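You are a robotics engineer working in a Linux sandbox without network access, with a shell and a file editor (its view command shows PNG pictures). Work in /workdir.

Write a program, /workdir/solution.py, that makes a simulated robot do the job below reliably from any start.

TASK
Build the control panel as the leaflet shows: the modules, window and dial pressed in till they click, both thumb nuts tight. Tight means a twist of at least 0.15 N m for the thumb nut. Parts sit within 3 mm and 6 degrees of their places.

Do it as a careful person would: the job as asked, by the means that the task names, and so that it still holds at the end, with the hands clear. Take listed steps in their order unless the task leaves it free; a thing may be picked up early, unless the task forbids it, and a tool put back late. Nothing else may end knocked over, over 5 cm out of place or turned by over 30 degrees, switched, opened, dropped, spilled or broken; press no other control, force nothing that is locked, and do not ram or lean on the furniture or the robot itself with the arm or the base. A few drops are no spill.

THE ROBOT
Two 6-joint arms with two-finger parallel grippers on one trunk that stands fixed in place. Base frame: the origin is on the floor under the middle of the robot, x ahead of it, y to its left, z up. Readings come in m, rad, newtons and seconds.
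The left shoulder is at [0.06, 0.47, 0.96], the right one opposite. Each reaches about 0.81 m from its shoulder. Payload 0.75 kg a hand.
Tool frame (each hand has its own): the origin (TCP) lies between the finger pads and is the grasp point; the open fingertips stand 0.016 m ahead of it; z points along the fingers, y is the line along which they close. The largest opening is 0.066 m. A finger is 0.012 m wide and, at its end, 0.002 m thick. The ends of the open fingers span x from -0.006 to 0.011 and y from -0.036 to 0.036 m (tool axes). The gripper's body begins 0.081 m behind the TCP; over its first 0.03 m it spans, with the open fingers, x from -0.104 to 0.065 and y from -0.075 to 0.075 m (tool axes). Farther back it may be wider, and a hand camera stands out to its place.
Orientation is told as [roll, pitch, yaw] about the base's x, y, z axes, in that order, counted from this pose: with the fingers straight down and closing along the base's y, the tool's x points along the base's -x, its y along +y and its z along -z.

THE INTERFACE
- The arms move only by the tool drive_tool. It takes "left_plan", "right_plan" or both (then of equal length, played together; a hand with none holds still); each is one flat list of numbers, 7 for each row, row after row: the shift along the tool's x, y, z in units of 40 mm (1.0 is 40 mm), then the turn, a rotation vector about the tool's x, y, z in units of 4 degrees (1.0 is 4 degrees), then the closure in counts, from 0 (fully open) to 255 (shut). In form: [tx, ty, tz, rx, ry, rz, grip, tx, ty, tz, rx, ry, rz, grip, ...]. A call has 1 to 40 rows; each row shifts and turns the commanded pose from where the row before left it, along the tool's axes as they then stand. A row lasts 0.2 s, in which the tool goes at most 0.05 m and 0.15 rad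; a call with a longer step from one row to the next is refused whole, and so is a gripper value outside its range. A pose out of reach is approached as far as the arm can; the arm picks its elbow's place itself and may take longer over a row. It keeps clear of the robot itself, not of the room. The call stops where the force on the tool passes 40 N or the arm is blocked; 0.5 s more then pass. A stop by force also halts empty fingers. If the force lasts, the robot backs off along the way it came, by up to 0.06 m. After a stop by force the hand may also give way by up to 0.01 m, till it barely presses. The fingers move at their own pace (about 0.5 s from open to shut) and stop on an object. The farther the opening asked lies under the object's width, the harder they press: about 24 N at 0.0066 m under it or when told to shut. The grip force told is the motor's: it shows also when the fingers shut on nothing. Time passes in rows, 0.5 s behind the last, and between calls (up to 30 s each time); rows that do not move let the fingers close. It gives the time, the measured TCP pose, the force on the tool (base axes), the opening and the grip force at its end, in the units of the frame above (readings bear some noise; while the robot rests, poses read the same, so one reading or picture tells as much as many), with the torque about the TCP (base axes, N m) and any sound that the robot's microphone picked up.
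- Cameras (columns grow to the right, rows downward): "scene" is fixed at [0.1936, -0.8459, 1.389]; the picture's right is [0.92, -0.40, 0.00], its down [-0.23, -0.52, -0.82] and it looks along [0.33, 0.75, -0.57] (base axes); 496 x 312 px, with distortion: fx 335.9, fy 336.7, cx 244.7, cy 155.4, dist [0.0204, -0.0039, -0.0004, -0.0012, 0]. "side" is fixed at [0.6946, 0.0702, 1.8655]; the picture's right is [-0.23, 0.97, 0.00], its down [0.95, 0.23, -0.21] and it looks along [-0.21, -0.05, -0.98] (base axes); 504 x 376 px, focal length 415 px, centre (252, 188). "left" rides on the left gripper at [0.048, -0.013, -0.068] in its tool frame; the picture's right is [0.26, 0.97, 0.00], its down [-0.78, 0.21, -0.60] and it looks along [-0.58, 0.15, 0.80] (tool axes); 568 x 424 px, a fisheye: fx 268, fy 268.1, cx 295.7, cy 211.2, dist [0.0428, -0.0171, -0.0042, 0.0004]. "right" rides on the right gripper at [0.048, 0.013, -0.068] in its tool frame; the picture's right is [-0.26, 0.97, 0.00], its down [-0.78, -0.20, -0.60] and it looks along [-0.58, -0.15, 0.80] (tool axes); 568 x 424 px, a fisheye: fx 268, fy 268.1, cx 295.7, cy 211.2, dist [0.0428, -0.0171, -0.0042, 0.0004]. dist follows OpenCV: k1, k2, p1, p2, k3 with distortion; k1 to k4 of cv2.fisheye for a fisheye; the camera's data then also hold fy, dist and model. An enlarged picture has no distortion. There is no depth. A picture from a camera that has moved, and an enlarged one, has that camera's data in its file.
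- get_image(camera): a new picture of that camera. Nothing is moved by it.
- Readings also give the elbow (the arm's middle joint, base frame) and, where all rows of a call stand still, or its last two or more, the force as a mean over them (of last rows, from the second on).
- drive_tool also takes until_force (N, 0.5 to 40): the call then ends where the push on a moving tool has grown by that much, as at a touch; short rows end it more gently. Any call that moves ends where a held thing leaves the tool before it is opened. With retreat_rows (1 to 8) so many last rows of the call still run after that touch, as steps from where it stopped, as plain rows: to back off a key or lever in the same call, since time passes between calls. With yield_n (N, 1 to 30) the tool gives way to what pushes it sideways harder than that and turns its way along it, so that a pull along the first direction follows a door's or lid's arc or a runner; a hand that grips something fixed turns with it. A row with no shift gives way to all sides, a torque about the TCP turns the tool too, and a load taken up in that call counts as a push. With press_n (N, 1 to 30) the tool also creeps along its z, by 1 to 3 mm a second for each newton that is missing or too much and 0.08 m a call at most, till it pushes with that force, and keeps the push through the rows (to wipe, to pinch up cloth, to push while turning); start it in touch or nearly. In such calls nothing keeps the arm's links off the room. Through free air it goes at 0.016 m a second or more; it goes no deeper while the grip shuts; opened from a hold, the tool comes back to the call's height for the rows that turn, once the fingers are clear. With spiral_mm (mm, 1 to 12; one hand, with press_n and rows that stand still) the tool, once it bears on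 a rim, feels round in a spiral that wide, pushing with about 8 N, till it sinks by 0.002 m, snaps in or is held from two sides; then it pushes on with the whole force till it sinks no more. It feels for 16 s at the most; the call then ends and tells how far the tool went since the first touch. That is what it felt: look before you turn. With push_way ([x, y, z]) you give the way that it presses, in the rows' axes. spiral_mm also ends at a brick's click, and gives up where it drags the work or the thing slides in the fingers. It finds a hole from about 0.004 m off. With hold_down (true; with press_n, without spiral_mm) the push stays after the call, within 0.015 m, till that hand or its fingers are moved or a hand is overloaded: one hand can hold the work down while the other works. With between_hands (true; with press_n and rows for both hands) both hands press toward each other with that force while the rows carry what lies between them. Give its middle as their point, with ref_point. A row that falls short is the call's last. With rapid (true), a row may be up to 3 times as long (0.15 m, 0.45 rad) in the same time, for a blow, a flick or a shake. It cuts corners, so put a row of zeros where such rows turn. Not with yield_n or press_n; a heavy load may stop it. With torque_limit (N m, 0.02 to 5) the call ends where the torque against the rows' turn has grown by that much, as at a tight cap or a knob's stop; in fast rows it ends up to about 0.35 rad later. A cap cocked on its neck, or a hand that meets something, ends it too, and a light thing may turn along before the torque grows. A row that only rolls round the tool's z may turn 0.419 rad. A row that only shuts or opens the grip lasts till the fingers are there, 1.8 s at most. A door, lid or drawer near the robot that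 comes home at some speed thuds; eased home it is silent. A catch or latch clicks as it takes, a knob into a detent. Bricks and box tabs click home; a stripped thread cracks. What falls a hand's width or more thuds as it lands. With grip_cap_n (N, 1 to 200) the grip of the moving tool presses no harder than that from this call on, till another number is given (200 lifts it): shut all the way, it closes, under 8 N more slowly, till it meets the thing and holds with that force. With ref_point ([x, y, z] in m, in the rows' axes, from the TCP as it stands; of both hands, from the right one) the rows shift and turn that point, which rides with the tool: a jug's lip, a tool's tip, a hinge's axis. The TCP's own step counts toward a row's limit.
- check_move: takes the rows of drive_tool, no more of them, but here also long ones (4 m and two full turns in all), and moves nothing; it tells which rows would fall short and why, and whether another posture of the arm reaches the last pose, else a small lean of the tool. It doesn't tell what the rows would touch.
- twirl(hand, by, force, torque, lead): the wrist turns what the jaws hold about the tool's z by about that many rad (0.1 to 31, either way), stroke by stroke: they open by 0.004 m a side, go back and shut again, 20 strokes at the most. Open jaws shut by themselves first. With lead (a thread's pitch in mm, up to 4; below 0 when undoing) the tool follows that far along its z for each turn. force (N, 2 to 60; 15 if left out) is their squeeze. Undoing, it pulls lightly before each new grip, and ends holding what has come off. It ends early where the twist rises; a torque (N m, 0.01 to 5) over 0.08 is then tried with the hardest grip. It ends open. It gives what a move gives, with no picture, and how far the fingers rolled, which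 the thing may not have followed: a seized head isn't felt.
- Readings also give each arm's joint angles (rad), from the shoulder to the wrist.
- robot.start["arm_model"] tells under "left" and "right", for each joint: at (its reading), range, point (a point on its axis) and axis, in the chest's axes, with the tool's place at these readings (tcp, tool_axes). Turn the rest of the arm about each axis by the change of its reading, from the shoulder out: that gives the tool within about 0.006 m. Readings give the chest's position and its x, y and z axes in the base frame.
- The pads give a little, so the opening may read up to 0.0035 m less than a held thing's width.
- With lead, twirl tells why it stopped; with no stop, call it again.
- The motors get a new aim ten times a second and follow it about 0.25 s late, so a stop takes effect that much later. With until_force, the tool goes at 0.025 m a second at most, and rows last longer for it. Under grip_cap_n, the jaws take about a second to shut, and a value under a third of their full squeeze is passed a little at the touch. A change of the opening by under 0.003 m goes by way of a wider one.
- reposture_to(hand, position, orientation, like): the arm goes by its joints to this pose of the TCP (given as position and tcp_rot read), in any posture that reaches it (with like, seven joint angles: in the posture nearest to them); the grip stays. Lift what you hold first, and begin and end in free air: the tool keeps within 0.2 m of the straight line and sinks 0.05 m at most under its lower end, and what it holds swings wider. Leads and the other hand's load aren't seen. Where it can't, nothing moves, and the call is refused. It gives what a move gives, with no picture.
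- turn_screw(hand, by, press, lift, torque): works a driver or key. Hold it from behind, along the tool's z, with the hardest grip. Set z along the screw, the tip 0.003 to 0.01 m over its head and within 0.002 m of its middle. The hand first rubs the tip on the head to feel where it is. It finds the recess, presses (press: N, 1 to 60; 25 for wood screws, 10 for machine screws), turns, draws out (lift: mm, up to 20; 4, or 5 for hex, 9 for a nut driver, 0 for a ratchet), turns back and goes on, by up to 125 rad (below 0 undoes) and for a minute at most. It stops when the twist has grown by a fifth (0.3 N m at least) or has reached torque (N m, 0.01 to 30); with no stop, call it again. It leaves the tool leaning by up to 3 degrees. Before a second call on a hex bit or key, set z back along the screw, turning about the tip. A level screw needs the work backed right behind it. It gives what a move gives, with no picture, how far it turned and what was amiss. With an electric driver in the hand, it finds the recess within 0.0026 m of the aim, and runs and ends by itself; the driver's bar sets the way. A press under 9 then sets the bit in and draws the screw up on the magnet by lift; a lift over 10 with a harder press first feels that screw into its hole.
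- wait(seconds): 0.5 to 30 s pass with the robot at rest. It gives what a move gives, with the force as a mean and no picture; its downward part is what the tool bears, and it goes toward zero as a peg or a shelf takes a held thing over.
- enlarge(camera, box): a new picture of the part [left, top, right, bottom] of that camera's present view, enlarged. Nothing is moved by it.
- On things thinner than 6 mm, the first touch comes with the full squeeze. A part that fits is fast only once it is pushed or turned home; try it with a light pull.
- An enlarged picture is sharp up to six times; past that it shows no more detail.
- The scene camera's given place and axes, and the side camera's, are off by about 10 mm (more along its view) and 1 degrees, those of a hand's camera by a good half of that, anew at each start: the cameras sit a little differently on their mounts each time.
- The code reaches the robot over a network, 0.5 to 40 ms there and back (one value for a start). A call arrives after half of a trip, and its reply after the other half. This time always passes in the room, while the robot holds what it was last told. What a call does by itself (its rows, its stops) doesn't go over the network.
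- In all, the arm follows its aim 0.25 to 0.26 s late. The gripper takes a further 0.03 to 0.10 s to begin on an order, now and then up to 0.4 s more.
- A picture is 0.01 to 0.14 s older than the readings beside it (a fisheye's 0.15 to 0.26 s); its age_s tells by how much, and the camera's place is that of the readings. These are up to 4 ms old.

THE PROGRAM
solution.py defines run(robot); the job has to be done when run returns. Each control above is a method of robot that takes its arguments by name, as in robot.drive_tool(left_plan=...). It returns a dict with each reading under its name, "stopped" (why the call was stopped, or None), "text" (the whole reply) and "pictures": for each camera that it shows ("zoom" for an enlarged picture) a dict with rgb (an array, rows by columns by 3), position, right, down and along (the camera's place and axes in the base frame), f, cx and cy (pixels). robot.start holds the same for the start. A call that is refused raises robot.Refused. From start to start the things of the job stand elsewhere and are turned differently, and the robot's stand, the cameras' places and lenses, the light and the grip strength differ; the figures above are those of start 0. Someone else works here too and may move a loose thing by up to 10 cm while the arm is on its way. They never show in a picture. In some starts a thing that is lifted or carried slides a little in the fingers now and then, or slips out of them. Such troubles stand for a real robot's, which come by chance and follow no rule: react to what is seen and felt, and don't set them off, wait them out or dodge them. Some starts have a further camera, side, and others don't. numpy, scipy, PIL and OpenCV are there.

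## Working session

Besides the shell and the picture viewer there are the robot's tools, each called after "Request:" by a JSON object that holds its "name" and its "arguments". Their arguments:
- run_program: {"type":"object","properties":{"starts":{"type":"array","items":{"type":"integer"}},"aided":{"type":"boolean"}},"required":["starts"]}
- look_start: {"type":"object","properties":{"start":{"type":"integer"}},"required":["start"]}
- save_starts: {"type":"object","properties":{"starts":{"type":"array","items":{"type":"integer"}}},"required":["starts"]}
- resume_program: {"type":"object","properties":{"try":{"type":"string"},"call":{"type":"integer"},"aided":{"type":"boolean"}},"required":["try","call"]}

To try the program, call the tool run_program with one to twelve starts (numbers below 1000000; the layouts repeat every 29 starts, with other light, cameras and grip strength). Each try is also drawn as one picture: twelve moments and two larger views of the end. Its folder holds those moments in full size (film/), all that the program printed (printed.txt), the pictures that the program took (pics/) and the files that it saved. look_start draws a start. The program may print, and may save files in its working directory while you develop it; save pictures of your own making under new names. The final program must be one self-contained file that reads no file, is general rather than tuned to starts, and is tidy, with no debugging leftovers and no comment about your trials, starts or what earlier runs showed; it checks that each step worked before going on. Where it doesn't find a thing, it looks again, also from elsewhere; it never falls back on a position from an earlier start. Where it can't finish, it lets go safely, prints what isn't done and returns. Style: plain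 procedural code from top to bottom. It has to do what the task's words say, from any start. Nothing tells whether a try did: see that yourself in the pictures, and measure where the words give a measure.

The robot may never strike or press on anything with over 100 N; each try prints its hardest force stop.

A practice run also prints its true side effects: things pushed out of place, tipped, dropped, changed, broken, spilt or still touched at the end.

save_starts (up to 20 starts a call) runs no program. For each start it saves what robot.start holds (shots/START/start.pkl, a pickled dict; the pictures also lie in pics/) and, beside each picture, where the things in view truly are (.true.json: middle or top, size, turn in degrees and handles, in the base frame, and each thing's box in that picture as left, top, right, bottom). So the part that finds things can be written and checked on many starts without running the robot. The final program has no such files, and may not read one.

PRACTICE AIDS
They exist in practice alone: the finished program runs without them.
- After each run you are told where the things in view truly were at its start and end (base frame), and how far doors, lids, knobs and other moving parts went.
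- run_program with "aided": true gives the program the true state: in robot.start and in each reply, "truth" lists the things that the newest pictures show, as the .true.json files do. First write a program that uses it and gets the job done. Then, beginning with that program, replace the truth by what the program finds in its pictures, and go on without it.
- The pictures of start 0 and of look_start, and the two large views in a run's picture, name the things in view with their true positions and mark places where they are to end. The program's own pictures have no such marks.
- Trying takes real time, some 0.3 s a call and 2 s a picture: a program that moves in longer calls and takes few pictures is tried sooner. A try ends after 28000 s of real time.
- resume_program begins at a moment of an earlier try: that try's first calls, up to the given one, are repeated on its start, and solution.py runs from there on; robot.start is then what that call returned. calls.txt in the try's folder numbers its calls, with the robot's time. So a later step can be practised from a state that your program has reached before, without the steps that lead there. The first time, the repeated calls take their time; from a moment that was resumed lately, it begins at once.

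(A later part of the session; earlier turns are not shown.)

```bash
cd /workdir; cat src/00_head.py src/10_shapes.py src/20_parts.py
```

```text
"""Builds the control panel of the leaflet with two arms and their hand cameras."""
import re

import cv2
import numpy as np
from scipy import ndimage
from scipy.optimize import least_squares
from scipy.spatial.transform import Rotation

MM = 0.001
DEG = np.pi / 180
X, Y, Z = np.eye(3)


# ---------------------------------------------------------------- poses

def unit(v):
    return v / (np.linalg.norm(v, axis=-1, keepdims=True) + 1e-12)


def turn(vector):
    return cv2.Rodrigues(np.asarray(vector, float))[0]


def turn_vector(rotation):
    return Rotation.from_matrix(rotation).as_rotvec()


def frame(rotation=None, place=(0, 0, 0)):
    pose = np.eye(4)
    if rotation is not None:
        pose[:3, :3] = rotation
    pose[:3, 3] = place
    return pose


def inverse(pose):
    return frame(pose[:3, :3].T, -pose[:3, :3].T @ pose[:3, 3])


def carry(pose, points):
    return points @ pose[:3, :3].T + pose[:3, 3]


def nudged(pose, step):
    """The pose shifted by step[:3] and turned about its origin by step[3:], in the outer axes."""
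    return frame(turn(step[3:]) @ pose[:3, :3], pose[:3, 3] + step[:3])


def shifted(pose, shift):
    return frame(pose[:3, :3], pose[:3, 3] + shift)


def difference(pose, other):
    """The step that nudges other onto pose."""
    return np.r_[pose[:3, 3] - other[:3, 3], turn_vector(pose[:3, :3] @ other[:3, :3].T)]


def yaw_of(pose):
    return np.arctan2(pose[1, 0], pose[0, 0])


def spread(shift, angle):
    """Covariance of a step, from standard deviations in mm and degrees, for all axes or for each."""
    return np.diag(np.r_[np.ones(3) * shift * MM, np.ones(3) * angle * DEG] ** 2)


# ---------------------------------------------------------------- shapes

def prism(x, y, width, depth, foot, top, bevel=0.0, holes=(), shade=0, weight=(1.0, 1.0)):
    """An upright box, or a cylinder if depth is None, in mm; foot == top makes it a printed mark.

    holes are (x, y, width, depth) and go right through. shade is 1 if the top face is brighter
    than what borders on it, -1 if darker. weight tells how well the top and the other edges show.
    """
    def section(x, y, width, depth):
        return np.array([x, y, width / 2, (width if depth is None else depth) / 2]) * MM, depth is None

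    return {"section": section(x, y, width, depth), "foot": foot * MM, "top": top * MM, "bevel": bevel * MM,
            "holes": [section(*hole) for hole in holes], "shade": shade, "weight": weight}


def rim(section, pitch):
    """Points round a section, and the outward normals there."""
    (x, y, a, b), is_round = section
    if is_round:
        angle = np.linspace(0, 2 * np.pi, 4 * max(3, round(np.pi * a / 2 / pitch)), endpoint=False)
        normals = np.c_[np.cos(angle), np.sin(angle), 0 * angle]
        return [x, y, 0] + a * normals, normals
    points, normals = [], []
    for normal, along, out, half in ((X, Y, a, b), (Y, -X, b, a), (-X, -Y, a, b), (-Y, X, b, a)):
        count = max(1, int(2 * half / pitch + 0.3))
        offsets = ((np.arange(count) + 0.5) / count * 2 - 1) * max(half - 0.6 * MM, 0)
        points.append([x, y, 0] + out * normal + offsets[:, None] * along)
        normals.append(np.tile(normal, (count, 1)))
    return np.vstack(points), np.vstack(normals)


def shape(pitch, *prisms):
    """Samples the edges of the prisms every pitch mm.

    A row of edges holds: point, tangent, the normals of the two faces, bevel, shade, weight.
    A cylinder's flanks are its axis with the radius as bevel and no faces.
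    """
    pitch *= MM
    rows = []

    def add(points, tangent, first, second, bevel, shade, weight):
        columns = [np.broadcast_to(v, points.shape) for v in (points, tangent, first, second, [bevel, shade, weight])]
        if weight:
            rows.append(np.hstack(columns))

    for body in prisms:
        foot, top, (top_weight, side_weight) = body["foot"], body["top"], body["weight"]
        for section, sign in [(body["section"], 1)] + [(hole, -1) for hole in body["holes"]]:
            bevel = body["bevel"]
            points, normals = rim(section, pitch)
            normals = sign * normals
            points = points - bevel * normals
            add(points + (top - bevel) * Z, np.cross(Z, normals), normals, Z, bevel, body["shade"], top_weight)
            if top == foot:
                continue
            add(points + (foot + bevel) * Z, np.cross(Z, normals), normals, -Z, bevel, 0, side_weight)
            count = int((top - foot - 2 * bevel) / pitch + 0.3)
            if sign < 0 or count < 2:
                continue
            (x, y, a, b), is_round = section
            line = [x, y, foot + bevel] + ((np.arange(count) + 0.5) / count * (top - foot - 2 * bevel))[:, None] * Z
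            for i in (-1, 1):
                if is_round:
                    add(line, i * Z, 0, 0, a, 0, side_weight)
                else:
                    for j in (-1, 1):
                        add(line + [i * (a - bevel), j * (b - bevel), 0], Z, i * X, j * Y, bevel, 0, side_weight)
    solids = [body for body in prisms if body["top"] > body["foot"]]
    skin = np.vstack([rim(body["section"], 3 * pitch)[0] + height * Z
                      for body in solids for height in (body["foot"], body["top"])])
    low, high = skin.min(0), skin.max(0)
    corners = np.array([[x, y, z] for x in (low[0], high[0]) for y in (low[1], high[1]) for z in (low[2], high[2])])
    return {"edges": np.vstack(rows), "solids": solids, "skin": skin, "corners": corners, "size": high - low,
            "middle": high[2] / 2 * Z, "radius": np.linalg.norm(skin - high[2] / 2 * Z, axis=1).max()}


def crossing(section, starts, ways):
    """Where the rays starts + t * ways enter and leave a section."""
    (x, y, a, b), is_round = section
    p, d = starts[:, :2] - [x, y], ways[:, :2] + 1e-12
    if is_round:
        dd = (d * d).sum(1)
        middle = -(p * d).sum(1) / dd
        half = np.sqrt(np.maximum(middle ** 2 - ((p * p).sum(1) - a * a) / dd, 0))
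        return middle - half, middle + half
    middle, half = -p / d, [a, b] / np.abs(d)
    return np.maximum(*(middle - half).T), np.minimum(*(middle + half).T)


def first_hit(model, starts, ways):
    """How far each ray goes till it meets the model, not counting the surface that it starts on."""
    rise = ways[:, 2] + 1e-12
    result = np.full(len(starts), np.inf)
    for body in model["solids"]:
        low, high = (body["foot"] - starts[:, 2]) / rise, (body["top"] - starts[:, 2]) / rise
        enter, leave = crossing(body["section"], starts, ways)
        enter = np.maximum(np.maximum(enter, np.minimum(low, high)), 0.3 * MM + 1.5 * body["bevel"])
        leave = np.minimum(leave, np.maximum(low, high)) - 0.05 * MM
        hit = np.flatnonzero(leave > enter)
        for hole in body["holes"]:
            first, last = crossing(hole, starts[hit], ways[hit])
            enter[hit] = np.where(first < enter[hit] + 0.05 * MM, np.maximum(last, enter[hit]), enter[hit])
            hit = hit[leave[hit] > enter[hit]]
        result[hit] = np.minimum(result[hit], enter[hit])
    return result


def hidden(model, points, eye):
    """Which points the model hides from the eye, all in the model's frame."""
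    return np.isfinite(first_hit(model, points, unit(eye - points)))


def top_heights(model, pose, spots):
    """The height of the model's top over each spot, or minus infinity beside it."""
    starts = carry(inverse(pose), np.c_[spots, np.full(len(spots), 2.0)])
    return 2.0 - first_hit(model, starts, np.broadcast_to(-pose[2, :3], starts.shape))


def edge_points(edges, eye):
    """Where the edges show from the eye, allowing for their bevels, and which of them face it."""
    points, tangents, first, second = edges[:, 0:3], edges[:, 3:6], edges[:, 6:9], edges[:, 9:12]
    sight = unit(eye - points)
    a, b = (first * sight).sum(1), (second * sight).sum(1)
    across = unit(np.cross(tangents, sight))
    across[(across * (first + second)).sum(1) < 0] *= -1
    crease = (a > 0) & (b > 0)
    across[crease] = unit(first + second)[crease]
    flank = ~first.any(1)
    outward = (eye - points[flank]) * [1, 1, 0]
    across[flank] = unit(across[flank] + outward * edges[flank, 12:13] / ((outward ** 2).sum(1, keepdims=True) + 1e-9))
    facing = flank | ((np.maximum(a, b) > 0.08) & ~(crease & (np.minimum(a, b) < 0.02)))
    return points + edges[:, 12:13] * across, facing & (np.abs((tangents * sight).sum(1)) < 0.985)


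# ---------------------------------------------------------------- the kit
# A part's x runs along the panel to the right, its y to the back, its z up from its foot.

BUTTON_SPOTS = [(-24, -25), (4, -25), (32, -25), (60, -25), (94, -25), (100, 22)]
POST_SPOTS = [(-138, 0), (138, 0)]


def socket(x, y, width, depth, top):
    outer = (width + 5.7, None) if depth is None else (width + 5.35, depth + 5.35)
    inner = (width + 0.8, None if depth is None else depth + 0.8)
    return prism(x, y, *outer, 2, top, holes=[(x, y, *inner)], shade=1, weight=(1, 0.3))


def chamfered(width, height, chamfer):
    return (prism(0, 0, width, None, chamfer, height - chamfer),
            prism(0, 0, width - 2 * chamfer, None, 0, chamfer, weight=(0, 0.3)),
            prism(0, 0, width - 2 * chamfer, None, height - chamfer, height, weight=(0.3, 0)))


def digit(x):
    return prism(x, 0.3, 12.4, 16.5, 17.95, 17.95, holes=[(x, 4.3, 9.6, 5.8), (x, -3.3, 9.6, 6.5)], shade=1,
                 weight=(0.5, 0))


STATION = shape(
    3,
    prism(0, 22, 897, 500, -9, 0, weight=(0.3, 0)),
    *[prism(x, y, 23, None, 0, 6, holes=[(x, y, 15, None)]) for x in (-310, -260, -210) for y in (-27.7, 27.7)],
    *[prism(x, -137, 8, 80, 0, 9) for x in (-98, 81)], *[prism(247.5, y, 112, 8, 0, 9) for y in (-132, 57.5)])
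HOUSING = shape(
    2,
    prism(0, 0, 306, 102, 0, 19.5, holes=[(0, 0, 300, 96)]), prism(0, 0, 300, 96, 0, 3, weight=(0.3, 0)),
    *[prism(x, 0, 3, 92, 3, 8, shade=1, weight=(0.5, 0)) for x in (-80, 0, 80)],
    *[prism(x, y, width, None, foot, top, bevel) for x, y in POST_SPOTS
      for width, foot, top, bevel in ((18, 3, 8, 0), (12, 8, 30, 1.2), (5.7, 30, 45, 1))])
BOARD = shape(
    2,
    prism(0, 0, 296, 92, 0, 2, holes=[(x, y, 13, None) for x, y in POST_SPOTS], weight=(1, 0)),
    *[socket(x, y, 14, None, 11.9) for x, y in BUTTON_SPOTS],
    socket(-54, -29, 14, None, 5.9), socket(124, -28, 18, 12, 6.7), socket(32, 20, 80, 30, 6.7),
    socket(-85, 0, 28, 28, 6.7), socket(-122, 27, 20, 15, 6.7), socket(-122, -27, 20, 15, 6.7),
    prism(-35, 18, 26, 24, 2, 19, 0.6), prism(128, 34, 8, None, 2, 12, 0.6), prism(-58, 37, 8, None, 2, 12, 0.6))
FASCIA = shape(
    2,
    prism(0, 0, 306, 102, 10, 13, weight=(1, 0),
          holes=[(-85, 0, 41.3, None), (32, 20, 71.4, 23.5), *[(x, y, 6.6, None) for x, y in POST_SPOTS],
                 *[(x, y, 15.3, None) for x, y in BUTTON_SPOTS]]),
    prism(0, 0, 306, 102, 0, 10, holes=[(0, 0, 300, 96)], weight=(0, 0.3)))
SELECTOR = shape(1, prism(0, 0, 28, 28, 0, 12, 0.6), prism(0, 0, 6, None, 12, 35.2),
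                 prism(0, 0, 4.4, None, 35.2, 36, weight=(0.5, 0)))
DISPLAY = shape(1.5, prism(0, 0, 80, 30, 0, 18, 0.6), prism(0, -10, 70.6, 2.1, 17.95, 17.95, shade=1),
                digit(-19.4), digit(0.4), digit(17.4))
BUZZER = shape(0.7, *chamfered(14, 15, 1), prism(0, 0, 3.1, None, 14.97, 14.97, shade=1, weight=(2, 0)))
PLUG = shape(1, prism(0, 0, 18, 12, 0, 17, 0.6))
RELAY = shape(1, prism(0, 0, 20, 15, 0, 16, 0.6))
BUTTON = shape(0.8, *chamfered(14, 30, 1.5))
RING = shape(1, prism(0, 0, 37, None, 0, 1.5, holes=[(0, 0, 8.3, None)], weight=(0, 0)),
             prism(0, 0, 40, None, 1.5, 8.5, holes=[(0, 0, 6.8, None)]),
             prism(0, 0, 37, None, 8.5, 10, holes=[(0, 0, 8.3, None)], weight=(0.5, 0)))
NUT = shape(0.8, prism(0, 0, 14, None, 0, 4.8, holes=[(0, 0, 6.6, None)], weight=(0, 0.5)),
            prism(0, 0, 22, None, 4.8, 15.2, weight=(1, 0.5)),
            prism(0, 0, 20.4, None, 15.2, 16, holes=[(0, 0, 6.6, None)], weight=(1, 0)))
DIAL = shape(1.5, prism(0, 0, 46, None, 0, 18.7, 1), prism(0, 14, 2, 13, 18.65, 18.65, shade=-1, weight=(2, 0)))
WINDOW = shape(1.5, prism(0, 0, 70.6, 22.6, 0, 4.5, weight=(0, 0.3)),
               prism(0, 0, 78, 32, 4.5, 12, 0.4, holes=[(0, 0, 68, 23)], weight=(1, 0.5)))
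LEAFLET = shape(20, prism(0, 150, 440, 300, -4, 0))
RACK_CORNER = frame(None, np.array([600, 0, 0]) * MM)
LEAFLET_STAND = frame(turn(60 * DEG * X), np.array([-30, 116, 0]) * MM)


def kind(model, folds, colour, pinches=(), ups=(Z,), reversible=False):
    """A kind of thing. It looks the same in so many turns about its z, or in all if folds is 0.

    colour bounds its redness, blueness and lightness, as logarithms against the mat's.
    A pinch is a place to grip it: middle, the closing line's angles from its y, width, drawback.
    ups are the axes that may point upward while it lies about. A reversible thing has no top or bottom.
    """
    alike = [turn(Z * yaw) @ flip for yaw in np.linspace(0, 2 * np.pi, folds or 24, endpoint=False)
             for flip in [np.eye(3), turn(np.pi * X)][:1 + reversible]]
    return {"model": model, "folds": folds, "colour": np.reshape(colour, (3, 2)), "pinches": pinches, "ups": ups,
            "reversible": reversible, "alike": np.array([frame(rotation) for rotation in alike])}


def box_pinches(width, depth, height):
    return [((0, 0, height), (90, 270), width, 0), ((0, 0, height), ACROSS, depth, 0)]


ACROSS, ANY_WAY = (0, 180), range(0, 360, 15)
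PALE_GREY = (-0.04, 0.04, 0.035, 0.12, -1.0, 1.2)
BUTTON_PINCHES = [((0, 0, 20), ANY_WAY, 14, 0)]
KINDS = {
    "station": kind(STATION, 1, (-0.2, 0.2, -0.2, 0.2, -1.0, 1.0)),
    "housing": kind(HOUSING, 2, (-0.12, 0.04, 0.04, 0.2, -2.5, 0.0),
                    [((x, y, 38.5), ANY_WAY, 6, 0) for x, y in POST_SPOTS]),
    "circuit board": kind(BOARD, 1, (-2.0, -0.15, -1.0, -0.06, -2.0, 0.5),
                          [((x, -25, 7.5), range(half - 15, half + 16, 15), 19.7, abs(x) / 60)
                           for x in (-24, 4, 32) for half in ACROSS]),
    "fascia": kind(FASCIA, 1, (0.0, 0.06, -0.03, 0.05, -0.2, 1.2),
                   [((x, y, 10), ACROSS, width, drawback + x / 40)
                    for x in (13, 30) for y, width, drawback in ((41.4, 19.3, 0), (-21.4, 59.3, 1))]),
    "selector switch": kind(SELECTOR, 4, (0.225, 0.6, -0.7, -0.05, -1.8, 0.4),
                            box_pinches(28, 28, 7.5) + [((0, 0, 20), ANY_WAY, 6, 1)], (Z, X)),
    "display": kind(DISPLAY, 1, (-0.25, 0.04, 0.04, 0.25, -3.5, 0.1),
                    [((x, 0, 11), ACROSS, 30, abs(x) / 25) for x in (-20, 0, 20)], (Z, Y)),
    "buzzer": kind(BUZZER, 0, (-0.14, 0.07, -0.01, 0.15, -3.5, -0.1), [((0, 0, 9), ANY_WAY, 14, 0)], (Z, X)),
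    "coding plug": kind(PLUG, 2, (0.35, 0.85, -2.0, -0.17, -1.8, 0.7), box_pinches(18, 12, 9.5), (Z, X, Y), True),
    "relay": kind(RELAY, 2, (-2.0, -0.04, 0.22, 1.2, -2.0, 0.7), box_pinches(20, 15, 9), (Z, X, Y), True),
    "grey button": kind(BUTTON, 0, PALE_GREY, BUTTON_PINCHES, (Z, X), True),
    "green button": kind(BUTTON, 0, (-2.0, -0.3, -1.2, -0.18, -1.5, 0.8), BUTTON_PINCHES, (Z, X), True),
    "red button": kind(BUTTON, 0, (0.35, 2.0, -0.28, 0.15, -2.5, 0.5), BUTTON_PINCHES, (Z, X), True),
    "light ring": kind(RING, 0, (-0.16, -0.04, 0.05, 0.16, -0.7, 1.2), [((0, 0, 5.5), ANY_WAY, 40, 0)], (Z,), True),
    "thumb nut": kind(NUT, 0, (0.0, 0.14, -0.05, 0.11, -1.5, 1.2), [((0, 0, 9), ANY_WAY, 22, 0)], (Z, X)),
    "dial": kind(DIAL, 0, PALE_GREY, [((0, 0, 9), ANY_WAY, 46, 0)]),
    "window": kind(WINDOW, 2, (-0.25, 0.06, -0.08, 0.2, -3.5, -0.6),
                   [((x, 0, 8.5), ACROSS, 32, abs(x) / 25) for x in (-20, 0, 20)]),
}

# The leaflet's steps: the part, and its seat in the housing's frame in mm.
STEPS = [
    ("circuit board", (0, 0, 8)),
    ("selector switch", (-85, 0, 10)), ("display", (32, 20, 10)),
    ("buzzer", (-54, -29, 10)), ("coding plug", (124, -28, 10)), ("relay", (-122, 27, 10)), ("relay", (-122, -27, 10)),
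    *[(colour + " button", (x, y, 10)) for colour, (x, y) in zip(["grey"] * 4 + ["green", "red"], BUTTON_SPOTS)],
    ("light ring", (-85, 0, 22)),
    ("fascia", (0, 0, 20)),
    *[("thumb nut", (x, y, 33)) for x, y in POST_SPOTS],
    ("dial", (-85, 0, 34)), ("window", (32, 20, 28.5)),
]
```

```bash
cd /workdir; cat src/30_vision.py src/35_finding.py
```

```text
# ---------------------------------------------------------------- fitting shapes to pictures

def project(view, points):
    """Pixels of points that are given in the camera's frame."""
    return points[..., :2] / np.maximum(points[..., 2:], 1e-3) * view["f"] + view["centre"]


def on_level(view, pixels, height):
    """Where the rays through the pixels meet the level at that height."""
    rays = np.c_[(pixels - view["centre"]) / view["f"], np.ones(len(pixels))] @ view["pose"][:3, :3].T
    eye = view["pose"][:3, 3]
    return eye + rays * ((height - eye[2]) / np.minimum(rays[:, 2:], -1e-3))


def sample(image, pixels):
    pixels = pixels.astype(np.float32)
    return cv2.remap(image, pixels[..., 0], pixels[..., 1], cv2.INTER_LINEAR, borderMode=cv2.BORDER_REPLICATE)


def in_sight(view, pixels):
    """Which pixels lie in the picture and not on the hand's own fingers."""
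    height, width = view["free"].shape
    column, row = np.round(pixels).astype(int).T
    inside = (column > 2) & (column < width - 3) & (row > 2) & (row < height - 3)
    return inside & view["free"][np.clip(row, 0, height - 1), np.clip(column, 0, width - 1)]


def outline(view, model, pose, others=(), limit=600, clip=True):
    """The model's visible edge points, their normals in the picture, their shades and weights."""
    to_camera = inverse(view["pose"]) @ pose
    eye = inverse(to_camera)[:3, 3]
    edges = model["edges"]
    points, keep = edge_points(edges, eye)
    seen = carry(to_camera, points)
    keep &= seen[:, 2] > 0.02
    if clip:
        keep &= in_sight(view, project(view, seen))
    index = np.flatnonzero(keep)
    if len(index) > limit:
        index = index[np.linspace(0, len(index) - 1, limit).astype(int)]
    index = index[~hidden(model, points[index], eye)]
    for other_model, other_pose in others:
        over = inverse(other_pose) @ pose
        index = index[~hidden(other_model, carry(over, points[index]), carry(over, eye))]
    edges, seen = edges[index], seen[index]
    pixels = project(view, seen)
    along = unit(project(view, seen + 1e-4 * edges[:, 3:6] @ to_camera[:3, :3].T) - pixels)
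    outward = project(view, seen + 1e-4 * edges[:, 6:9] @ to_camera[:3, :3].T) - pixels
    normals = along[:, ::-1] * [1, -1]
    normals[(normals * outward).sum(1) < 0] *= -1
    return {"index": index, "points": points[index], "pixels": pixels, "normals": normals,
            "shade": edges[:, 13], "weight": edges[:, 14]}


def edge_candidates(view, line, reach):
    """The edges in the picture along each normal: their offsets in pixels and strengths from 0 to 1."""
    steps = np.arange(-reach - 2, reach + 3)
    normals = line["normals"]
    spots = line["pixels"][:, None] + steps[:, None] * normals[:, None]
    aside = 1.6 * normals[:, None, ::-1] * [1, -1]
    profile = sum(sample(view["smooth"], spots + k * aside) for k in (-1, 0, 1)) / 3
    slope = (profile[:, 2:] - profile[:, :-2]) / 2
    size = np.sqrt((slope ** 2).mean(2))
    size[slope.sum(2) * line["shade"][:, None] > 0] *= 0.1
    before, here, after = size[:, :-2], size[:, 1:-1], size[:, 2:]
    floor = view["noise"] + 0.012 * profile[:, 2:-2].mean(2)
    peak = (here > before) & (here >= after) & (here > floor)
    offsets = steps[2:-2] + np.clip(0.5 * (after - before) / (2 * here - before - after + 1e-6), -0.5, 0.5)
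    strength = np.where(peak, (here - floor) / (here + 1.5 * floor), 0)
    best = np.argsort(-strength, axis=1)[:, :6]
    return np.take_along_axis(offsets, best, 1), np.take_along_axis(strength, best, 1)


def edge_motion(view, line, pose):
    """How far the pose has moved the outline along its normals, and the derivative by a step."""
    arms = line["points"] @ pose[:3, :3].T
    seen = carry(inverse(view["pose"]), arms + pose[:3, 3])
    normals = line["normals"]
    moved = ((project(view, seen) - line["pixels"]) * normals).sum(1)
    slope = np.c_[normals, -(normals * seen[:, :2]).sum(1) / seen[:, 2]] * (view["f"] / seen[:, 2:])
    slope = slope @ view["pose"][:3, :3].T
    return moved, np.c_[slope, np.cross(arms, slope)]


def fit(view, model, pose, doubt, others=(), reach=12):
    """Draws the model onto the edges of the picture, held to the given pose as its doubt says.

    Gives the pose, the information that the picture adds, and the share of the outline that lies on an edge.
    """
    stiffness, prior = np.linalg.inv(doubt), pose
    for reach, widths in ((reach, np.geomspace(reach / 2, 1.6, 8)), (5, (2.0, 1.5, 1.2, 1.0, 1.0))):
        line = outline(view, model, pose, others)
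        if len(line["points"]) < 16:
            return {"pose": pose, "information": np.zeros((6, 6)), "share": 0.0}
        offsets, strength = edge_candidates(view, line, int(reach))
        for width in widths:
            moved, slope = edge_motion(view, line, pose)
            misses = offsets - moved[:, None]
            votes = strength * np.exp(-0.5 * (misses / width) ** 2)
            total = votes.sum(1)
            weights = line["weight"] / (total + 0.15) * min(1.0, 60 / len(total)) / (0.6 * width) ** 2
            information = slope.T @ (slope * (weights * total)[:, None])
            pull = slope.T @ (weights * (votes * misses).sum(1)) + stiffness @ difference(prior, pose)
            pose = nudged(pose, np.linalg.solve(information + stiffness, pull))
    found = (np.minimum(3 * strength, 1) * np.exp(-0.5 * (misses / 1.5) ** 2)).max(1)
    return {"pose": pose, "information": information, "share": np.average(found, weights=line["weight"])}


def directions(image, noise):
    """The direction of the edge at each pixel as a doubled angle, weighted by its clearness."""
    dx, dy = (cv2.Sobel(image, cv2.CV_32F, *order, scale=1 / 8) for order in ((1, 0), (0, 1)))
    xx, yy, xy, light = (v @ np.full(3, 1 / 3, np.float32) for v in (dx * dx, dy * dy, dx * dy, image))
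    doubled = np.dstack([xx - yy, 2 * xy]) / (xx + yy + (noise + 0.03 * light) ** 2)[..., None]
    return cv2.GaussianBlur(doubled, (0, 0), 0.7)


def direction_map(view, shrink):
    if shrink not in view["maps"]:
        image = cv2.resize(view["smooth"], None, fx=1 / shrink, fy=1 / shrink, interpolation=cv2.INTER_AREA)
        free = cv2.resize(view["free"].astype(np.float32), image.shape[1::-1], interpolation=cv2.INTER_AREA)
        view["maps"][shrink] = directions(image, view["noise"]) * free[..., None]
    return view["maps"][shrink]


def slide(view, model, pose, radius, shrink, others=()):
    """Slides the model's outline up to radius pixels over the picture; gives the best score and pose."""
    line = outline(view, model, pose, others, limit=260)
    if len(line["index"]) < 12:
        return -1.0, pose
    span = int(np.ceil(radius / shrink))
    padded = np.pad(direction_map(view, shrink), ((span + 1,) * 2, (span + 1,) * 2, (0, 0)))
    nx, ny = line["normals"].T
    wanted = (np.c_[nx * nx - ny * ny, 2 * nx * ny] * line["weight"][:, None]).astype(np.float32)
    column, row = (np.round((line["pixels"] + 0.5) / shrink - 0.5).astype(int) + 1).T
    windows = np.lib.stride_tricks.sliding_window_view(padded, (2 * span + 1,) * 2, axis=(0, 1))
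    scores = np.tensordot(wanted, windows[row, column], 2) / line["weight"].sum()
    steps = np.arange(-span, span + 1)
    scores -= 0.04 * (steps[:, None] ** 2 + steps ** 2) / span ** 2
    i, j = np.unravel_index(np.argmax(scores), scores.shape)
    middle = line["pixels"].mean(0) - view["centre"]
    rays = unit(np.array([[*middle, view["f"]], [*(middle + shrink * steps[[j, i]]), view["f"]]]))
    depth = carry(inverse(view["pose"]) @ pose, line["points"]).mean(0)
    return float(scores[i, j]), shifted(pose, view["pose"][:3, :3] @ (rays[1] - rays[0]) * np.linalg.norm(depth))


def seek(view, model, pose, shift, angle, others=(), tilt=2.0):
    """Fits a large model that may be shift mm from the pose in any direction, and turned by angle degrees."""
    sight = pose[:3, 3] - view["pose"][:3, 3]
    radius = shift * MM * view["f"] / np.linalg.norm(sight)
    guesses = [nudged(pose, np.r_[depth * MM * unit(sight), yaw * DEG * Z])
               for depth in np.linspace(-0.7, 0.7, 2 * (shift // 8) + 1) * shift * (shift >= 8)
               for yaw in np.linspace(-angle, angle, 2 * int(angle / 1.5) + 1)]
    slid = sorted((slide(view, model, guess, radius, 3, others) for guess in guesses), key=lambda s: -s[0])
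    return max((fit(view, model, guess, spread(shift, [tilt, tilt, max(angle, tilt)]), others) for _, guess in slid[:3]),
               key=lambda found: found["share"])


def make_view(picture, pose):
    """Prepares an enlarged picture, taken by a camera at pose, for fitting."""
    image = picture["rgb"].astype(np.float32)
    smooth = cv2.GaussianBlur(image, (0, 0), 0.8)
    noise = 1.5 * float(np.median(np.abs(smooth[::4, 2:] - smooth[::4, :-2])))
    return {"smooth": smooth, "noise": max(noise, 0.3), "f": picture["f"], "pose": pose, "maps": {},
            "centre": np.array([picture["cx"], picture["cy"]]) - 0.5, "free": np.ones(image.shape[:2], bool)}


# ---------------------------------------------------------------- finding things

def ground(station, spots):
    """The height of the mat, or of the table beside it."""
    x, y = np.moveaxis((spots[..., :2] - station[:2, 3]) @ station[:2, :2], -1, 0)
    low = STATION["corners"][0]
    return station[2, 3] + low[2] * ((np.abs(x) > -low[0]) | (y < low[1]))


def pixels_of(view, points):
    return project(view, carry(inverse(view["pose"]), points))


def has_colour(view, colours, bounds):
    """How well the colours lie within the bounds, from 0 to 1."""
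    red, green, blue = np.moveaxis(np.log(colours + 6) - view["white"], -1, 0)
    shades = np.stack([red - green, blue - green, green], -1)
    outside = np.maximum(bounds[:, 0] - shades, shades - bounds[:, 1]) / [0.03, 0.03, 0.3]
    return np.clip(0.5 - outside.max(-1), 0, 1)


def upward(axis):
    """The least turn that brings the axis upright."""
    about = np.cross(axis, Z) + 1e-9 * X
    return turn(about / np.linalg.norm(about) * np.arccos(np.clip(axis[2], -1, 1)))


def resting(model, rotation, spot, height):
    """The pose of a model so turned, with its middle over the spot and its lowest point at the height."""
    return frame(rotation, [*(spot[:2] - rotation[:2] @ model["middle"]), height - (model["skin"] @ rotation[2]).min()])


def level_maps(views, bounds, spots, heights):
    """The edges' doubled directions and the colour's match, as the views show them at these heights."""
    total, count = np.zeros((*heights.shape, 3), np.float32), np.full(heights.shape, 1e-6, np.float32)
    for view in views:
        pixels = pixels_of(view, np.dstack([spots, heights]))
        image = cv2.GaussianBlur(sample(view["smooth"], pixels), (0, 0), 0.5)
        seen = in_sight(view, pixels.reshape(-1, 2)).reshape(heights.shape)
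        total += np.dstack([directions(image, view["noise"]), has_colour(view, image, bounds)]) * seen[..., None]
        count += seen
    return total / count[..., None]


def field_of(view):
    """The lower and upper corner of the stretch of bench that the view shows well."""
    half = 0.35 * min(view["free"].shape) / view["f"] * np.linalg.norm(view["target"] - view["pose"][:3, 3])
    return view["target"][:2] + [[-half], [half]]


def templates(model, pose, cell, yaws):
    """The model's outline and patch, seen from above, as kernels for level_maps; one set for each yaw."""
    half = int(model["radius"] / cell) + 5
    line = outline({"pose": frame(np.diag([1, -1, -1]), 5 * Z), "f": 5 / cell, "centre": 0}, model, pose, clip=False)
    places = line["pixels"] @ [1, -1j]
    wanted = (line["normals"] @ [1, -1j]) ** 2 * line["weight"] / line["weight"].sum()
    window = np.dstack(np.meshgrid(*[np.arange(-half, half + 1) * cell] * 2))
    inside = np.isfinite(top_heights(model, pose, window.reshape(-1, 2))).reshape(window.shape[:2])
    border = ndimage.binary_dilation(inside, iterations=4) & ~inside
    patch = (0.4 * inside / inside.sum() - 0.15 * border / border.sum()).astype(np.float32)
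    kernels = []
    for yaw in yaws:
        turned, edges = np.round(places * np.exp(1j * yaw)), np.zeros(patch.shape, np.complex64)
        np.add.at(edges, (half + turned.imag.astype(int), half + turned.real.astype(int)), wanted * np.exp(2j * yaw))
        turning = cv2.getRotationMatrix2D((half, half), -yaw / DEG, 1)
        kernels.append((edges.real.copy(), edges.imag.copy(), cv2.warpAffine(patch, turning, patch.shape)))
    return np.median(carry(pose, line["points"])[:, 2]), kernels


def scan(groups, kind, station, yaws=None):
    """The poses at which the kind's outline and colour best match a group of views, the best first."""
    model, found = kind["model"], []
    cell, foot = np.clip(model["radius"] / 18, MM, 2 * MM), model["corners"][0, 2]
    for up in kind["ups"]:
        folds = kind["folds"] if up[2] else 1 if model is SELECTOR else 2
        turns = np.arange(0, 2 * np.pi / folds, 2.5 * cell / model["radius"]) if folds else np.zeros(1)
        turns = turns if yaws is None else yaws
        level, kernels = templates(model, resting(model, upward(up), np.zeros(2), foot), cell, turns)
        for views in groups:
            corners = np.vstack([field_of(view) for view in views])
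            spots = np.dstack(np.meshgrid(*[np.arange(*ends, cell) for ends in zip(corners.min(0), corners.max(0))]))
            floor = ground(station, spots)
            maps = cv2.split(level_maps(views, kind["colour"], spots, cv2.blur(floor, (31, 31)) + level))
            if cv2.blur(maps[2], (7, 7)).max() < 0.4:
                continue
            best, best_yaw = np.full(floor.shape, -1, np.float32), np.zeros(floor.shape)
            for yaw, kernel in zip(turns, kernels):
                score = sum(cv2.filter2D(m, -1, k, borderType=cv2.BORDER_CONSTANT) for m, k in zip(maps, kernel))
                best_yaw[score > best] = yaw
                best = np.maximum(best, score)
            for i, j in np.argwhere((best == cv2.dilate(best, np.ones((11, 11)))) & (best > 0.35)):
                pose = resting(model, turn(Z * best_yaw[i, j]) @ upward(up), spots[i, j], floor[i, j] + foot)
                found.append((best[i, j] + 0.05 * up[2], pose))
    return sorted(found, key=lambda f: -f[0])


def colour_share(view, kind, pose):
    """How much of the thing's side that faces the camera has its colour."""
    model = kind["model"]
    eye = carry(inverse(pose), view["pose"][:3, 3])
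    ways = unit(model["middle"] + 0.7 * (model["skin"] - model["middle"]) - eye)
    lengths = first_hit(model, np.broadcast_to(eye, ways.shape), ways)
    pixels = pixels_of(view, carry(pose, eye + ways[np.isfinite(lengths)]))
    pixels = pixels[in_sight(view, pixels)]
    return has_colour(view, sample(view["smooth"], pixels[None]), kind["colour"]).mean() if len(pixels) else 0.0


def identify(views, kind, guess, others):
    """Fits a guess in all views that show it. Gives how convincing it is, and its pose."""
    model = kind["model"]
    middle = carry(guess, model["middle"][None])
    results = []
    for view in views:
        if in_sight(view, pixels_of(view, middle))[0]:
            pose = slide(view, model, guess, 0.005 * view["f"] / np.linalg.norm(middle - view["pose"][:3, 3]), 1, others)[1]
            found = fit(view, model, pose, spread(2, 8), others, 8)
            if found["share"]:
                results.append((found["share"] + 0.6 * colour_share(view, kind, found["pose"]), found["pose"]))
    if not results:
        return 0.0, guess
    return np.mean([score for score, _ in results]), max(results, key=lambda r: r[0])[1]


def orientations(kind, step):
    """The ways in which a thing can lie, with its tilt in steps of so many degrees."""
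    folds = kind["folds"]
    for tilt in np.arange(0, 181 - 90 * kind["reversible"], step) * DEG:
        on_end = abs(np.sin(tilt)) < 0.01
        sides = [0] if on_end or not folds else np.arange(0, 359 / folds, step / np.sin(tilt)) * DEG
        yaws = np.arange(0, 359 / (folds or 359) if on_end else 359, 6 if kind["model"]["radius"] > 0.03 else 10) * DEG
        for side in sides:
            for yaw in yaws:
                yield turn(Z * yaw) @ turn(-Y * tilt) @ turn(-Z * side)


def reoriented(model, pose, rotation):
    """The pose with another rotation and the same middle."""
    return frame(rotation, carry(pose, model["middle"]) - rotation @ model["middle"])


def likeliness(pose):
    """A little for standing upright, and much against standing on its head."""
    return 0.02 * pose[2, 2] - 0.15 * (pose[2, 2] < -0.8)


def recognise(view, kind, guesses, shift, others=()):
    """The best of the guesses, each free to be shift mm off. Gives how convincing it is, and its pose."""
    model = kind["model"]
    scale = view["f"] / np.linalg.norm(carry(guesses[0], model["middle"]) - view["pose"][:3, 3])
    shrink = int(np.clip(min(model["radius"], 0.025) * scale / 18, 2, 8))
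    slid = sorted((slide(view, model, guess, shift * MM * scale, shrink, others) for guess in guesses),
                  key=lambda s: -s[0] - likeliness(s[1]))
    results = []
    for _, pose in slid[:10]:
        found = fit(view, model, pose, spread(4, 8), others, 3 * shrink + 4)
        found = fit(view, model, found["pose"], spread(2, 4), others, 8)
        colour = min(1.0, 0.5 + 2.5 * colour_share(view, kind, found["pose"]))
        results.append((found["share"] * colour, found["pose"]))
    return max(results, key=lambda r: r[0] + likeliness(r[1]))
```

```bash
cd /workdir; cat src/40_arms.py src/45_planning.py
```

```text
# ---------------------------------------------------------------- the arms

JOINTS = [0, 1, 3, 4, 5, 6]
TOOL_DOWN = np.diag([-1.0, 1.0, -1.0])
TOOL_LENGTH = 0.2
ARM_LENGTH = 0.606
HAND_RADIUS = 0.135
FULL_GAP = 0.066
STIFFNESS = np.array([70, 220, 200, 50, 60, 20])
# How far a joint's command has to lead it to turn it backward, and forward; and how that grows with the reach.
LAG = np.array([[-5, 0.5, -17, -2.5, -2.5, -4.5], [5.5, 2, -1, 2, 1.5, 5.5]]) * 1e-3
LAG_BY_REACH = np.array([[0, -72, 0, 0, 0, 0], [0, -19, 0, 0, 0, 0]]) * 1e-3


def chain(arm, angles):
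    """The tool's pose at these joint angles, and its derivative by them."""
    pose, axes, points = np.eye(4), [], []
    for axis, point, angle in zip(arm["axes"], arm["points"], angles - arm["at"]):
        axes.append(pose[:3, :3] @ axis)
        points.append(carry(pose, point))
        rotation = turn(axis * angle)
        pose = pose @ frame(rotation, point - rotation @ point)
    pose = pose @ arm["tool"]
    return pose, np.hstack([np.cross(axes, pose[:3, 3] - points), axes]).T


def solve(arm, pose, angles):
    """The joint angles near the given ones that bring the tool to the pose."""
    for _ in range(8):
        reached, slope = chain(arm, angles)
        step = np.linalg.solve(slope.T @ slope + 1e-6 * np.eye(6), slope.T @ difference(pose, reached))
        angles = angles + step / max(1, np.abs(step).max() / 0.4)
        if np.abs(step).max() < 2e-3:
            break
    return angles


def take_readings(arm, reply):
    name = arm["name"]
    rotation = Rotation.from_euler("xyz", reply[name + "_tcp_rot"]).as_matrix() @ TOOL_DOWN
    arm["read"] = frame(rotation, reply[name + "_position"])
    arm["angles"] = solve(arm, arm["read"], np.array(reply[name + "_joint angles"])[JOINTS])
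    arm["gap"] = reply[name + "_finger_gap"]
    arm["sounds"] += re.findall("snap|pop", str(reply.get("heard")))


def make_arm(robot, name):
    model = robot.start["arm_model"][name]
    chest = frame(np.transpose(robot.start["chest axes"]), robot.start["chest position"])
    arm = {"robot": robot, "name": name, "grip": 0, "lag": np.zeros(6), "in step": False, "sounds": [],
           "errors": np.zeros(12), "white": np.full(3, 4.8), "rack": frame(None, 9 * X),
           "at": np.array(model["at"])[JOINTS], "points": carry(chest, np.array(model["point"])[JOINTS]),
           "axes": unit(np.array(model["axis"])[JOINTS] @ chest[:3, :3].T),
           "tool": chest @ frame(turn(turn_vector(np.transpose(model["tool_axes"]))), model["tcp"])}
    arm["shoulder"] = arm["points"][1]
    take_readings(arm, robot.start)
    arm["lens"] = robot.start["pictures"][name]
    arm["mount"] = inverse(arm["read"]) @ picture_pose(arm["lens"])
    return arm


def tool_pose(arm):
    """Where the tool truly is, allowing for the joints' zero errors."""
    return chain(arm, arm["angles"] + arm["errors"][:6])[0]


def drive(arm, aims, rest=0, **options):
    """Commands the joint angles in aims one row each, then rests for so many rows."""
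    last, plan = chain(arm, arm["angles"] + arm["lag"])[0], []
    for angles in aims:
        pose = chain(arm, angles)[0]
        step = inverse(last) @ pose
        shift, vector = step[:3, 3], turn_vector(step[:3, :3])
        count = int(max(np.linalg.norm(shift) / 0.049, np.linalg.norm(vector) / (0.44 if "rapid" in options else 0.148))) + 1
        for k in range(count):
            plan += [*(turn(-vector * k / count) @ shift / count / 0.04), *(vector / count / (4 * DEG)), arm["grip"]]
        last = pose
    plan += [0, 0, 0, 0, 0, 0, arm["grip"]] * rest
    aim = aims[-1] if len(aims) else arm["angles"] + arm["lag"]
    for first in range(0, len(plan), 280):
        rows = [float(number) for number in plan[first:first + 280]]
        reply = arm["robot"].drive_tool(**{arm["name"] + "_plan": rows}, **options)
        take_readings(arm, reply)
        arm["lag"] = aim - arm["angles"]
        if reply["stopped"]:
            arm["lag"], arm["in step"] = np.zeros(6), False
            if "torque" in reply["stopped"]:
                break
            raise RuntimeError(reply["stopped"])
        if "out of reach" in reply["text"]:
            arm["lag"], arm["in step"] = np.clip(arm["lag"], *(LAG + 0.5 * LAG_BY_REACH)), False
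            raise RuntimeError(f"the {arm['name']} arm falls short")
    return reply


def get_in_step(arm):
    """Commands the pose at which the arm stands, if it isn't known what pose is commanded."""
    if not arm["in step"]:
        pose, angles = arm["read"], arm["angles"]
        take_readings(arm, arm["robot"].reposture_to(
            hand=arm["name"], position=pose[:3, 3].tolist(), like=np.insert(angles, 2, 0).tolist(),
            orientation=Rotation.from_matrix(pose[:3, :3] @ TOOL_DOWN).as_euler("xyz").tolist()))
        arm["lag"], arm["in step"] = angles - arm["angles"], True
        note(" in step", arm["lag"] * 1e3)


def lean_and_twist(arm, pose):
    """The tool's lean from the upright, and its roll from having the camera toward the shoulder."""
    axis = np.cross(-Z, pose[:3, 2])
    lean = unit(axis) * np.arctan2(np.linalg.norm(axis), -pose[2, 2])
    side = turn(-lean) @ pose[:3, 0]
    inward = arm["shoulder"] - carry(pose, -TOOL_LENGTH * Z)
    return lean, np.arctan2(inward[0] * side[1] - inward[1] * side[0], inward[:2] @ side[:2])


def posed(arm, place, lean, twist):
    leaning = turn(lean)
    inward = arm["shoulder"] - place - TOOL_LENGTH * leaning[:, 2]
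    return frame(leaning @ turn(Z * (np.arctan2(-inward[1], -inward[0]) + twist)) @ TOOL_DOWN, place)


def from_rack(arm, tools, shifts=0.0):
    """The level way from the rack beside the bench to the body of the hand."""
    body = carry(inverse(arm["rack"]), tools[..., :3, 3] - 0.11 * tools[..., :3, 2] + shifts)
    return np.minimum(body[..., :2], -1e-6) @ arm["rack"][:3, :2].T


def between(arm, start, end, pace=1.0):
    """The poses of a straight move, one for each row, bent where it would overstretch the arm or near the rack."""
    ends = [np.hstack([pose[:3, 3], *lean_and_twist(arm, pose)]) for pose in (start, end)]
    change = ends[1] - ends[0]
    angle = max(np.linalg.norm(change[3:]), np.linalg.norm(difference(end, start)[3:]))
    count = int(max(np.linalg.norm(change[:3]) / 0.04, angle / 0.13) / pace) + 1
    for state in np.linspace(*ends, count + 1)[1:]:
        pose = posed(arm, state[:3], state[3:6], state[6])
        away = from_rack(arm, pose)
        pose = shifted(pose, unit(away) * max(0, HAND_RADIUS - np.linalg.norm(away)))
        wrist = carry(pose, -TOOL_LENGTH * Z) - arm["shoulder"]
        yield shifted(pose, unit(wrist) * min(0, ARM_LENGTH - 0.007 - np.linalg.norm(wrist)))


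def push(arm, targets, rest=0, **options):
    """Leads the tool through (pose, force) pairs, one a row.

    Each joint's command leads it by enough to overcome its friction, and to press with the force by its softness.
    """
    angles, before, lag, aims = arm["angles"] + arm["errors"][:6], arm["angles"], arm["lag"], []
    for pose, force in targets:
        angles = solve(arm, pose, angles)
        aim = angles - arm["errors"][:6] + force @ chain(arm, angles)[1][:3] / STIFFNESS
        reach = np.linalg.norm((carry(pose, -0.15 * Z) - arm["shoulder"])[:2])
        before, lag = aim, np.clip(lag + 8 * (aim - before), *(LAG + reach * LAG_BY_REACH))
        aims.append(aim + lag)
    return drive(arm, aims, rest, **options)


def move(arm, *poses, pace=1.0, rest=0):
    """Takes the tool along straight lines through the poses."""
    legs = zip((tool_pose(arm), *poses), poses)
    push(arm, [(pose, np.zeros(3)) for start, end in legs for pose in between(arm, start, end, pace)], rest)


def set_gap(arm, gap):
    """Sets the opening that the next rows ask for."""
    arm["grip"] = float(np.clip(255 * (1 - gap / FULL_GAP), 0, 255))


# ---------------------------------------------------------------- room to move

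CELL = 1.5 * MM
MAP_CORNER = np.array([0.1, -0.9])
MAP_SPOTS = MAP_CORNER + CELL * np.moveaxis(np.mgrid[:600, :1200], 0, -1)
PAD = np.array([3, 0, 12.5]) * MM
# Corners of a finger in the tool's frame, y counted from its pad: at its tip, then farther back.
FINGER = np.array([[-1.06, 0, 14.85], [9.0, 0, 14.85], [8.8, 2.1, 14.85], [-1.06, 2.1, 14.85],
                   [-13.5, 3.4, -20], [16, 3.4, -20], [15.7, 17.6, -20], [-13.5, 17.6, -20]]) * MM
KNUCKLE = np.array([[-13.5, 3.4, -20], [16, 3.4, -20], [19, 14, -26], [19, 45, -26], [27, 45, -42],
                    [27, 12, -42], [-26, 7, -55], [22, 7, -55], [-20, 45, -55]]) * MM
PALM = np.array([(x, y, z) for x, z in ((-104, -81), (-110, -111), (-40, -81), (65, -81), (75, -111))
                 for y in (-75, -45, -15, 15, 45, 75)] + [(60, -15, -62), (60, 15, -62)]) * MM


def on_finger(points, side, gap):
    return (points + gap / 2 * Y) * [1, side, 1]


def hand_points(gap):
    """Points on the outside of the hand, in the tool's frame."""
    rings = np.array([FINGER[:4] + part * (FINGER[4:] - FINGER[:4]) for part in (0, 0.1, 0.22, 0.4, 0.65, 1, 1.5)])
    finger = np.vstack([*rings, *(rings + np.roll(rings, 1, axis=1)) / 2])
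    return np.vstack([on_finger(finger, -1, gap), on_finger(finger, 1, gap), PALM])


def cells(points):
    index = np.round((points[..., :2] - MAP_CORNER) / CELL).astype(int).clip(0, np.array(MAP_SPOTS.shape[:2]) - 1)
    return index[..., 0], index[..., 1]


def stamp(heights, model, pose):
    """Raises a map of heights by a model."""
    rows, columns = cells(carry(pose, model["corners"]))
    box = np.s_[rows.min():rows.max() + 1, columns.min():columns.max() + 1]
    tops = top_heights(model, pose, MAP_SPOTS[box].reshape(-1, 2))
    heights[box] = np.maximum(heights[box], tops.reshape(heights[box].shape))


def height_map(bench, without=()):
    """The heights of the bench and of all that is known to lie on it, apart from the given things."""
    heights = bench["fixtures"].copy()
    for thing in bench["things"]:
        if thing["pose"] is not None and not any(thing is other for other in without):
            stamp(heights, thing["model"], thing["pose"])
    return heights


def widened(heights, margin):
    size = 2 * round(margin * MM / CELL) + 1
    return cv2.dilate(heights, cv2.getStructuringElement(cv2.MORPH_ELLIPSE, (size, size)))


def danger_zones(heights):
    """Maps to keep above, each with the cost of a millimetre below it."""
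    return [(heights, 2.0), (widened(heights, 3), 0.35), (widened(heights, 7.5), 0.08)]


def crowding(zones, tool, gap):
    """The cost of the hand's nearness to other things."""
    points = carry(tool, hand_points(gap))
    points[-len(PALM):, 2] -= 5 * MM
    index = cells(points)
    return sum(cost * np.clip((heights[index] - points[:, 2]).max() / MM, 0, 6 + 10 * cost) for heights, cost in zones)


# ---------------------------------------------------------------- planning grips and stopovers

STOPOVER_COST = 2.5
HOPELESS = 1e3


def strain(arm, tools, shifts=np.zeros(3)):
    """The cost of holding the tool at each of these poses, moved by the shifts."""
    side, along = tools[..., :3, 0], tools[..., :3, 2]
    wrist = tools[..., :3, 3] - TOOL_LENGTH * along - arm["shoulder"] + shifts
    span = np.hypot(wrist[..., 0], wrist[..., 1])
    length = np.hypot(span, wrist[..., 2])
    rise, crook = np.arctan2(wrist[..., 2], span), np.arccos(np.minimum(length / ARM_LENGTH, 1))
    forearm = wrist * (np.cos(rise - crook) / span)[..., None]
    forearm[..., 2] = np.sin(rise - crook)
    bend = np.arccos((forearm * along).sum(-1).clip(-1, 1)) / DEG
    roll = np.abs(np.arctan2((forearm * tools[..., :3, 1]).sum(-1), -(forearm * side).sum(-1))) / DEG
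    lean = np.arccos((-along[..., 2]).clip(-1, 1)) / DEG
    excess = ((length - 0.574) / 0.012, (0.26 - span) / 0.025, (29 - (rise + crook) / DEG) / 3, (35 - bend) / 10,
              (bend - 105) / 7, (roll - 135) / 10, (0.16 - np.linalg.norm(from_rack(arm, tools, shifts), axis=-1)) / 0.01)
    return (lean / 25) ** 2 + (roll / 220) ** 2 + sum(np.maximum(e, 0) ** 4 for e in excess)


def grips_of(thing):
    """All ways to grip a thing: the tool's poses in its frame, and the widths and drawbacks."""
    tools, details = [], []
    for middle, yaws, width, drawback in thing["pinches"]:
        for yaw in yaws:
            for pitch in np.arange(-180, 180, 10 if len(yaws) > 2 else 5):
                rotation = turn(Z * yaw * DEG) @ turn(Y * pitch * DEG) @ TOOL_DOWN
                tools.append(frame(rotation, np.array(middle) * MM - rotation @ PAD))
                details.append((width * MM, drawback))
    return np.array(tools), *np.transpose(details)


def stopovers(bench, thing, heights):
    """Where the thing could be put down: for each of some poses, the shifts that give room, and their costs."""
    model, station = thing["model"], bench["station"]
    large = model["radius"] > 0.1
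    x, y = np.mgrid[-0.4:0.41:0.03, -0.2:0.09:0.03].reshape(2, -1)
    spots = np.vstack([carry(station, np.c_[x, y, 0 * x]), thing["origin"][:3, 3]])
    floor = bench["fixtures"] if large else ground(station, MAP_SPOTS)
    free = (heights < floor + MM) & (heights < station[2, 3] + 0.012) & (large | (floor > station[2, 3] - MM))
    room = cv2.distanceTransform(free.astype(np.uint8), cv2.DIST_L2, 3) * CELL
    upright = thing["origin"][2, 2] > 0.7
    result = []
    for up in [Z] if upright else [Z, X, -X, Y, -Y][:5 if thing["folds"] == 1 else 4 if thing["folds"] else 2]:
        for yaw in np.arange(0, 1 if up[2] and not thing["folds"] else 360, 15) * DEG + yaw_of(thing["origin"]):
            pose = resting(model, turn(Z * yaw) @ upward(up), np.zeros(2), 0)
            low, high = model["corners"][[0, -1]]
            body = np.stack(np.meshgrid(*map(np.linspace, low, high, (model["size"] / 0.009).astype(int) + 2)), -1)
            index = cells(spots[:, None] + carry(pose, body.reshape(-1, 3)))
            margins = room[index].min(1)
            shifts = np.c_[spots[:, :2], floor[index].max(1)]
            costs = ((0.008 if large else 0.016) / (margins + 1e-4)) ** 2
            costs += 3 * (floor[index] < station[2, 3] - MM).mean(1) + 2 * (model["size"] @ np.abs(up) > 0.04)
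            if (costs < 4).any():
                result.append((pose, shifts[costs < 4], costs[costs < 4]))
    return result


def opening(width, play):
    return min(width + 2 * play * MM, FULL_GAP)


def seating_costs(arm, thing, goals, grips, widths, zones):
    """For each grip the cost of bringing the thing to the handiest of the goals, and which one that is."""
    tools = goals[:, None] @ grips
    costs = 1.5 * strain(arm, tools)
    if thing["name"] == "thumb nut":
        costs += 300 * (1 + tools[..., 2, 2])
    for i, j in np.argwhere(costs < 15):
        costs[i, j] += crowding(zones, shifted(tools[i, j], 2.5 * MM * Z), opening(widths[j], 2))
    return np.where(costs < 15, costs, HOPELESS).min(0), costs.argmin(0)


def plan_route(bench, thing, goals):
    """The cheapest way to get the thing to a goal, by way of stopovers where one grip can't do it.

    Gives the first grip, and the stopovers with what it costs to go on from each.
    """
    arms, heights = bench["arms"], height_map(bench, [thing])
    zones = danger_zones(heights)
    grips, widths, drawbacks = grips_of(thing)
    some_goals = goals if len(goals) < 24 else goals[:1]
    onward = np.array([seating_costs(arm, thing, some_goals, grips, widths, zones)[0] for arm in arms]) + drawbacks
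    stops = []
    for pose, shifts, costs in stopovers(bench, thing, heights):
        tools = pose @ grips
        usable = np.flatnonzero((tools[:, 2, :3] @ PALM.T).min(1) + tools[:, 2, 3] > 3 * MM)
        holding = np.array([strain(arm, tools[usable], shifts[:, None]) for arm in arms])
        if len(usable):
            stops.append({"pose": pose, "shifts": shifts, "costs": costs, "usable": usable, "holding": holding})
    for _ in range(4):
        for stop in stops:
            usable, holding = stop["usable"], stop["holding"]
            stop["onward"] = (holding + onward[:, None, usable]).min((0, 2)) + stop["costs"] + STOPOVER_COST
            through = (holding + stop["onward"][:, None]).min(1) + drawbacks[usable]
            onward[:, usable] = np.minimum(onward[:, usable], through)
    return best_grip(bench, thing, onward, zones), stops


def best_grip(bench, thing, onward, zones):
    """The cheapest grip on the thing as it lies. Where need be the hand is canted, and the thing gives way."""
    grips, widths, _ = grips_of(thing)
    cants = np.arange(-30, 31, 7.5)
    canting = np.array([frame(turn(X * cant * DEG), PAD - turn(X * cant * DEG) @ PAD) for cant in cants])
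    tools = thing["pose"] @ grips[:, None] @ canting
    costs = np.array([strain(arm, tools) for arm in bench["arms"]]) + onward[..., None] + np.abs(cants) / 5
    best = {"cost": HOPELESS}
    for k, i, j in np.transpose(np.unravel_index(np.argsort(costs, axis=None)[:1500], costs.shape)):
        if costs[k, i, j] > best["cost"]:
            break
        failures = sum(np.exp(-np.sum((tools[i, j, :3, :3] - tried) ** 2) / 0.3) for tried in thing["failed"])
        for play, drawback in ((8, 0), (4.5, 0.5)):
            gap = opening(widths[i], play)
            for rise in (0, 2):
                tool = shifted(tools[i, j], rise * MM * Z)
                cost = costs[k, i, j] + 2 * failures + drawback + rise / 3 + crowding(zones, tool, gap)
                if cost < best["cost"]:
                    best = {"cost": cost, "arm": bench["arms"][k], "reach": inverse(thing["pose"]) @ tool,
                            "grip": grips[i], "width": widths[i], "gap": gap}
    return best


def best_stopover(bench, hold, stops):
    """The cheapest stopover for the thing in the hand: its cost and the thing's pose there."""
    thing, options = hold["thing"], []
    for stop in stops:
        poses = stop["pose"] @ thing["alike"][::1 + thing["reversible"]]
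        costs = strain(hold["arm"], poses @ hold["grip"], stop["shifts"][:, None]) + stop["onward"][:, None]
        options += [(costs[i, j], shifted(poses[j], stop["shifts"][i])) for i, j in enumerate(costs.argmin(1))]
    zones, gap = danger_zones(height_map(bench, [thing])), opening(hold["width"], 5)
    options = [(cost + crowding(zones, pose @ hold["grip"], gap), pose)
               for cost, pose in sorted(options, key=lambda o: o[0])[:300]]
    return min(options, key=lambda o: o[0], default=(HOPELESS, thing["origin"]))
```

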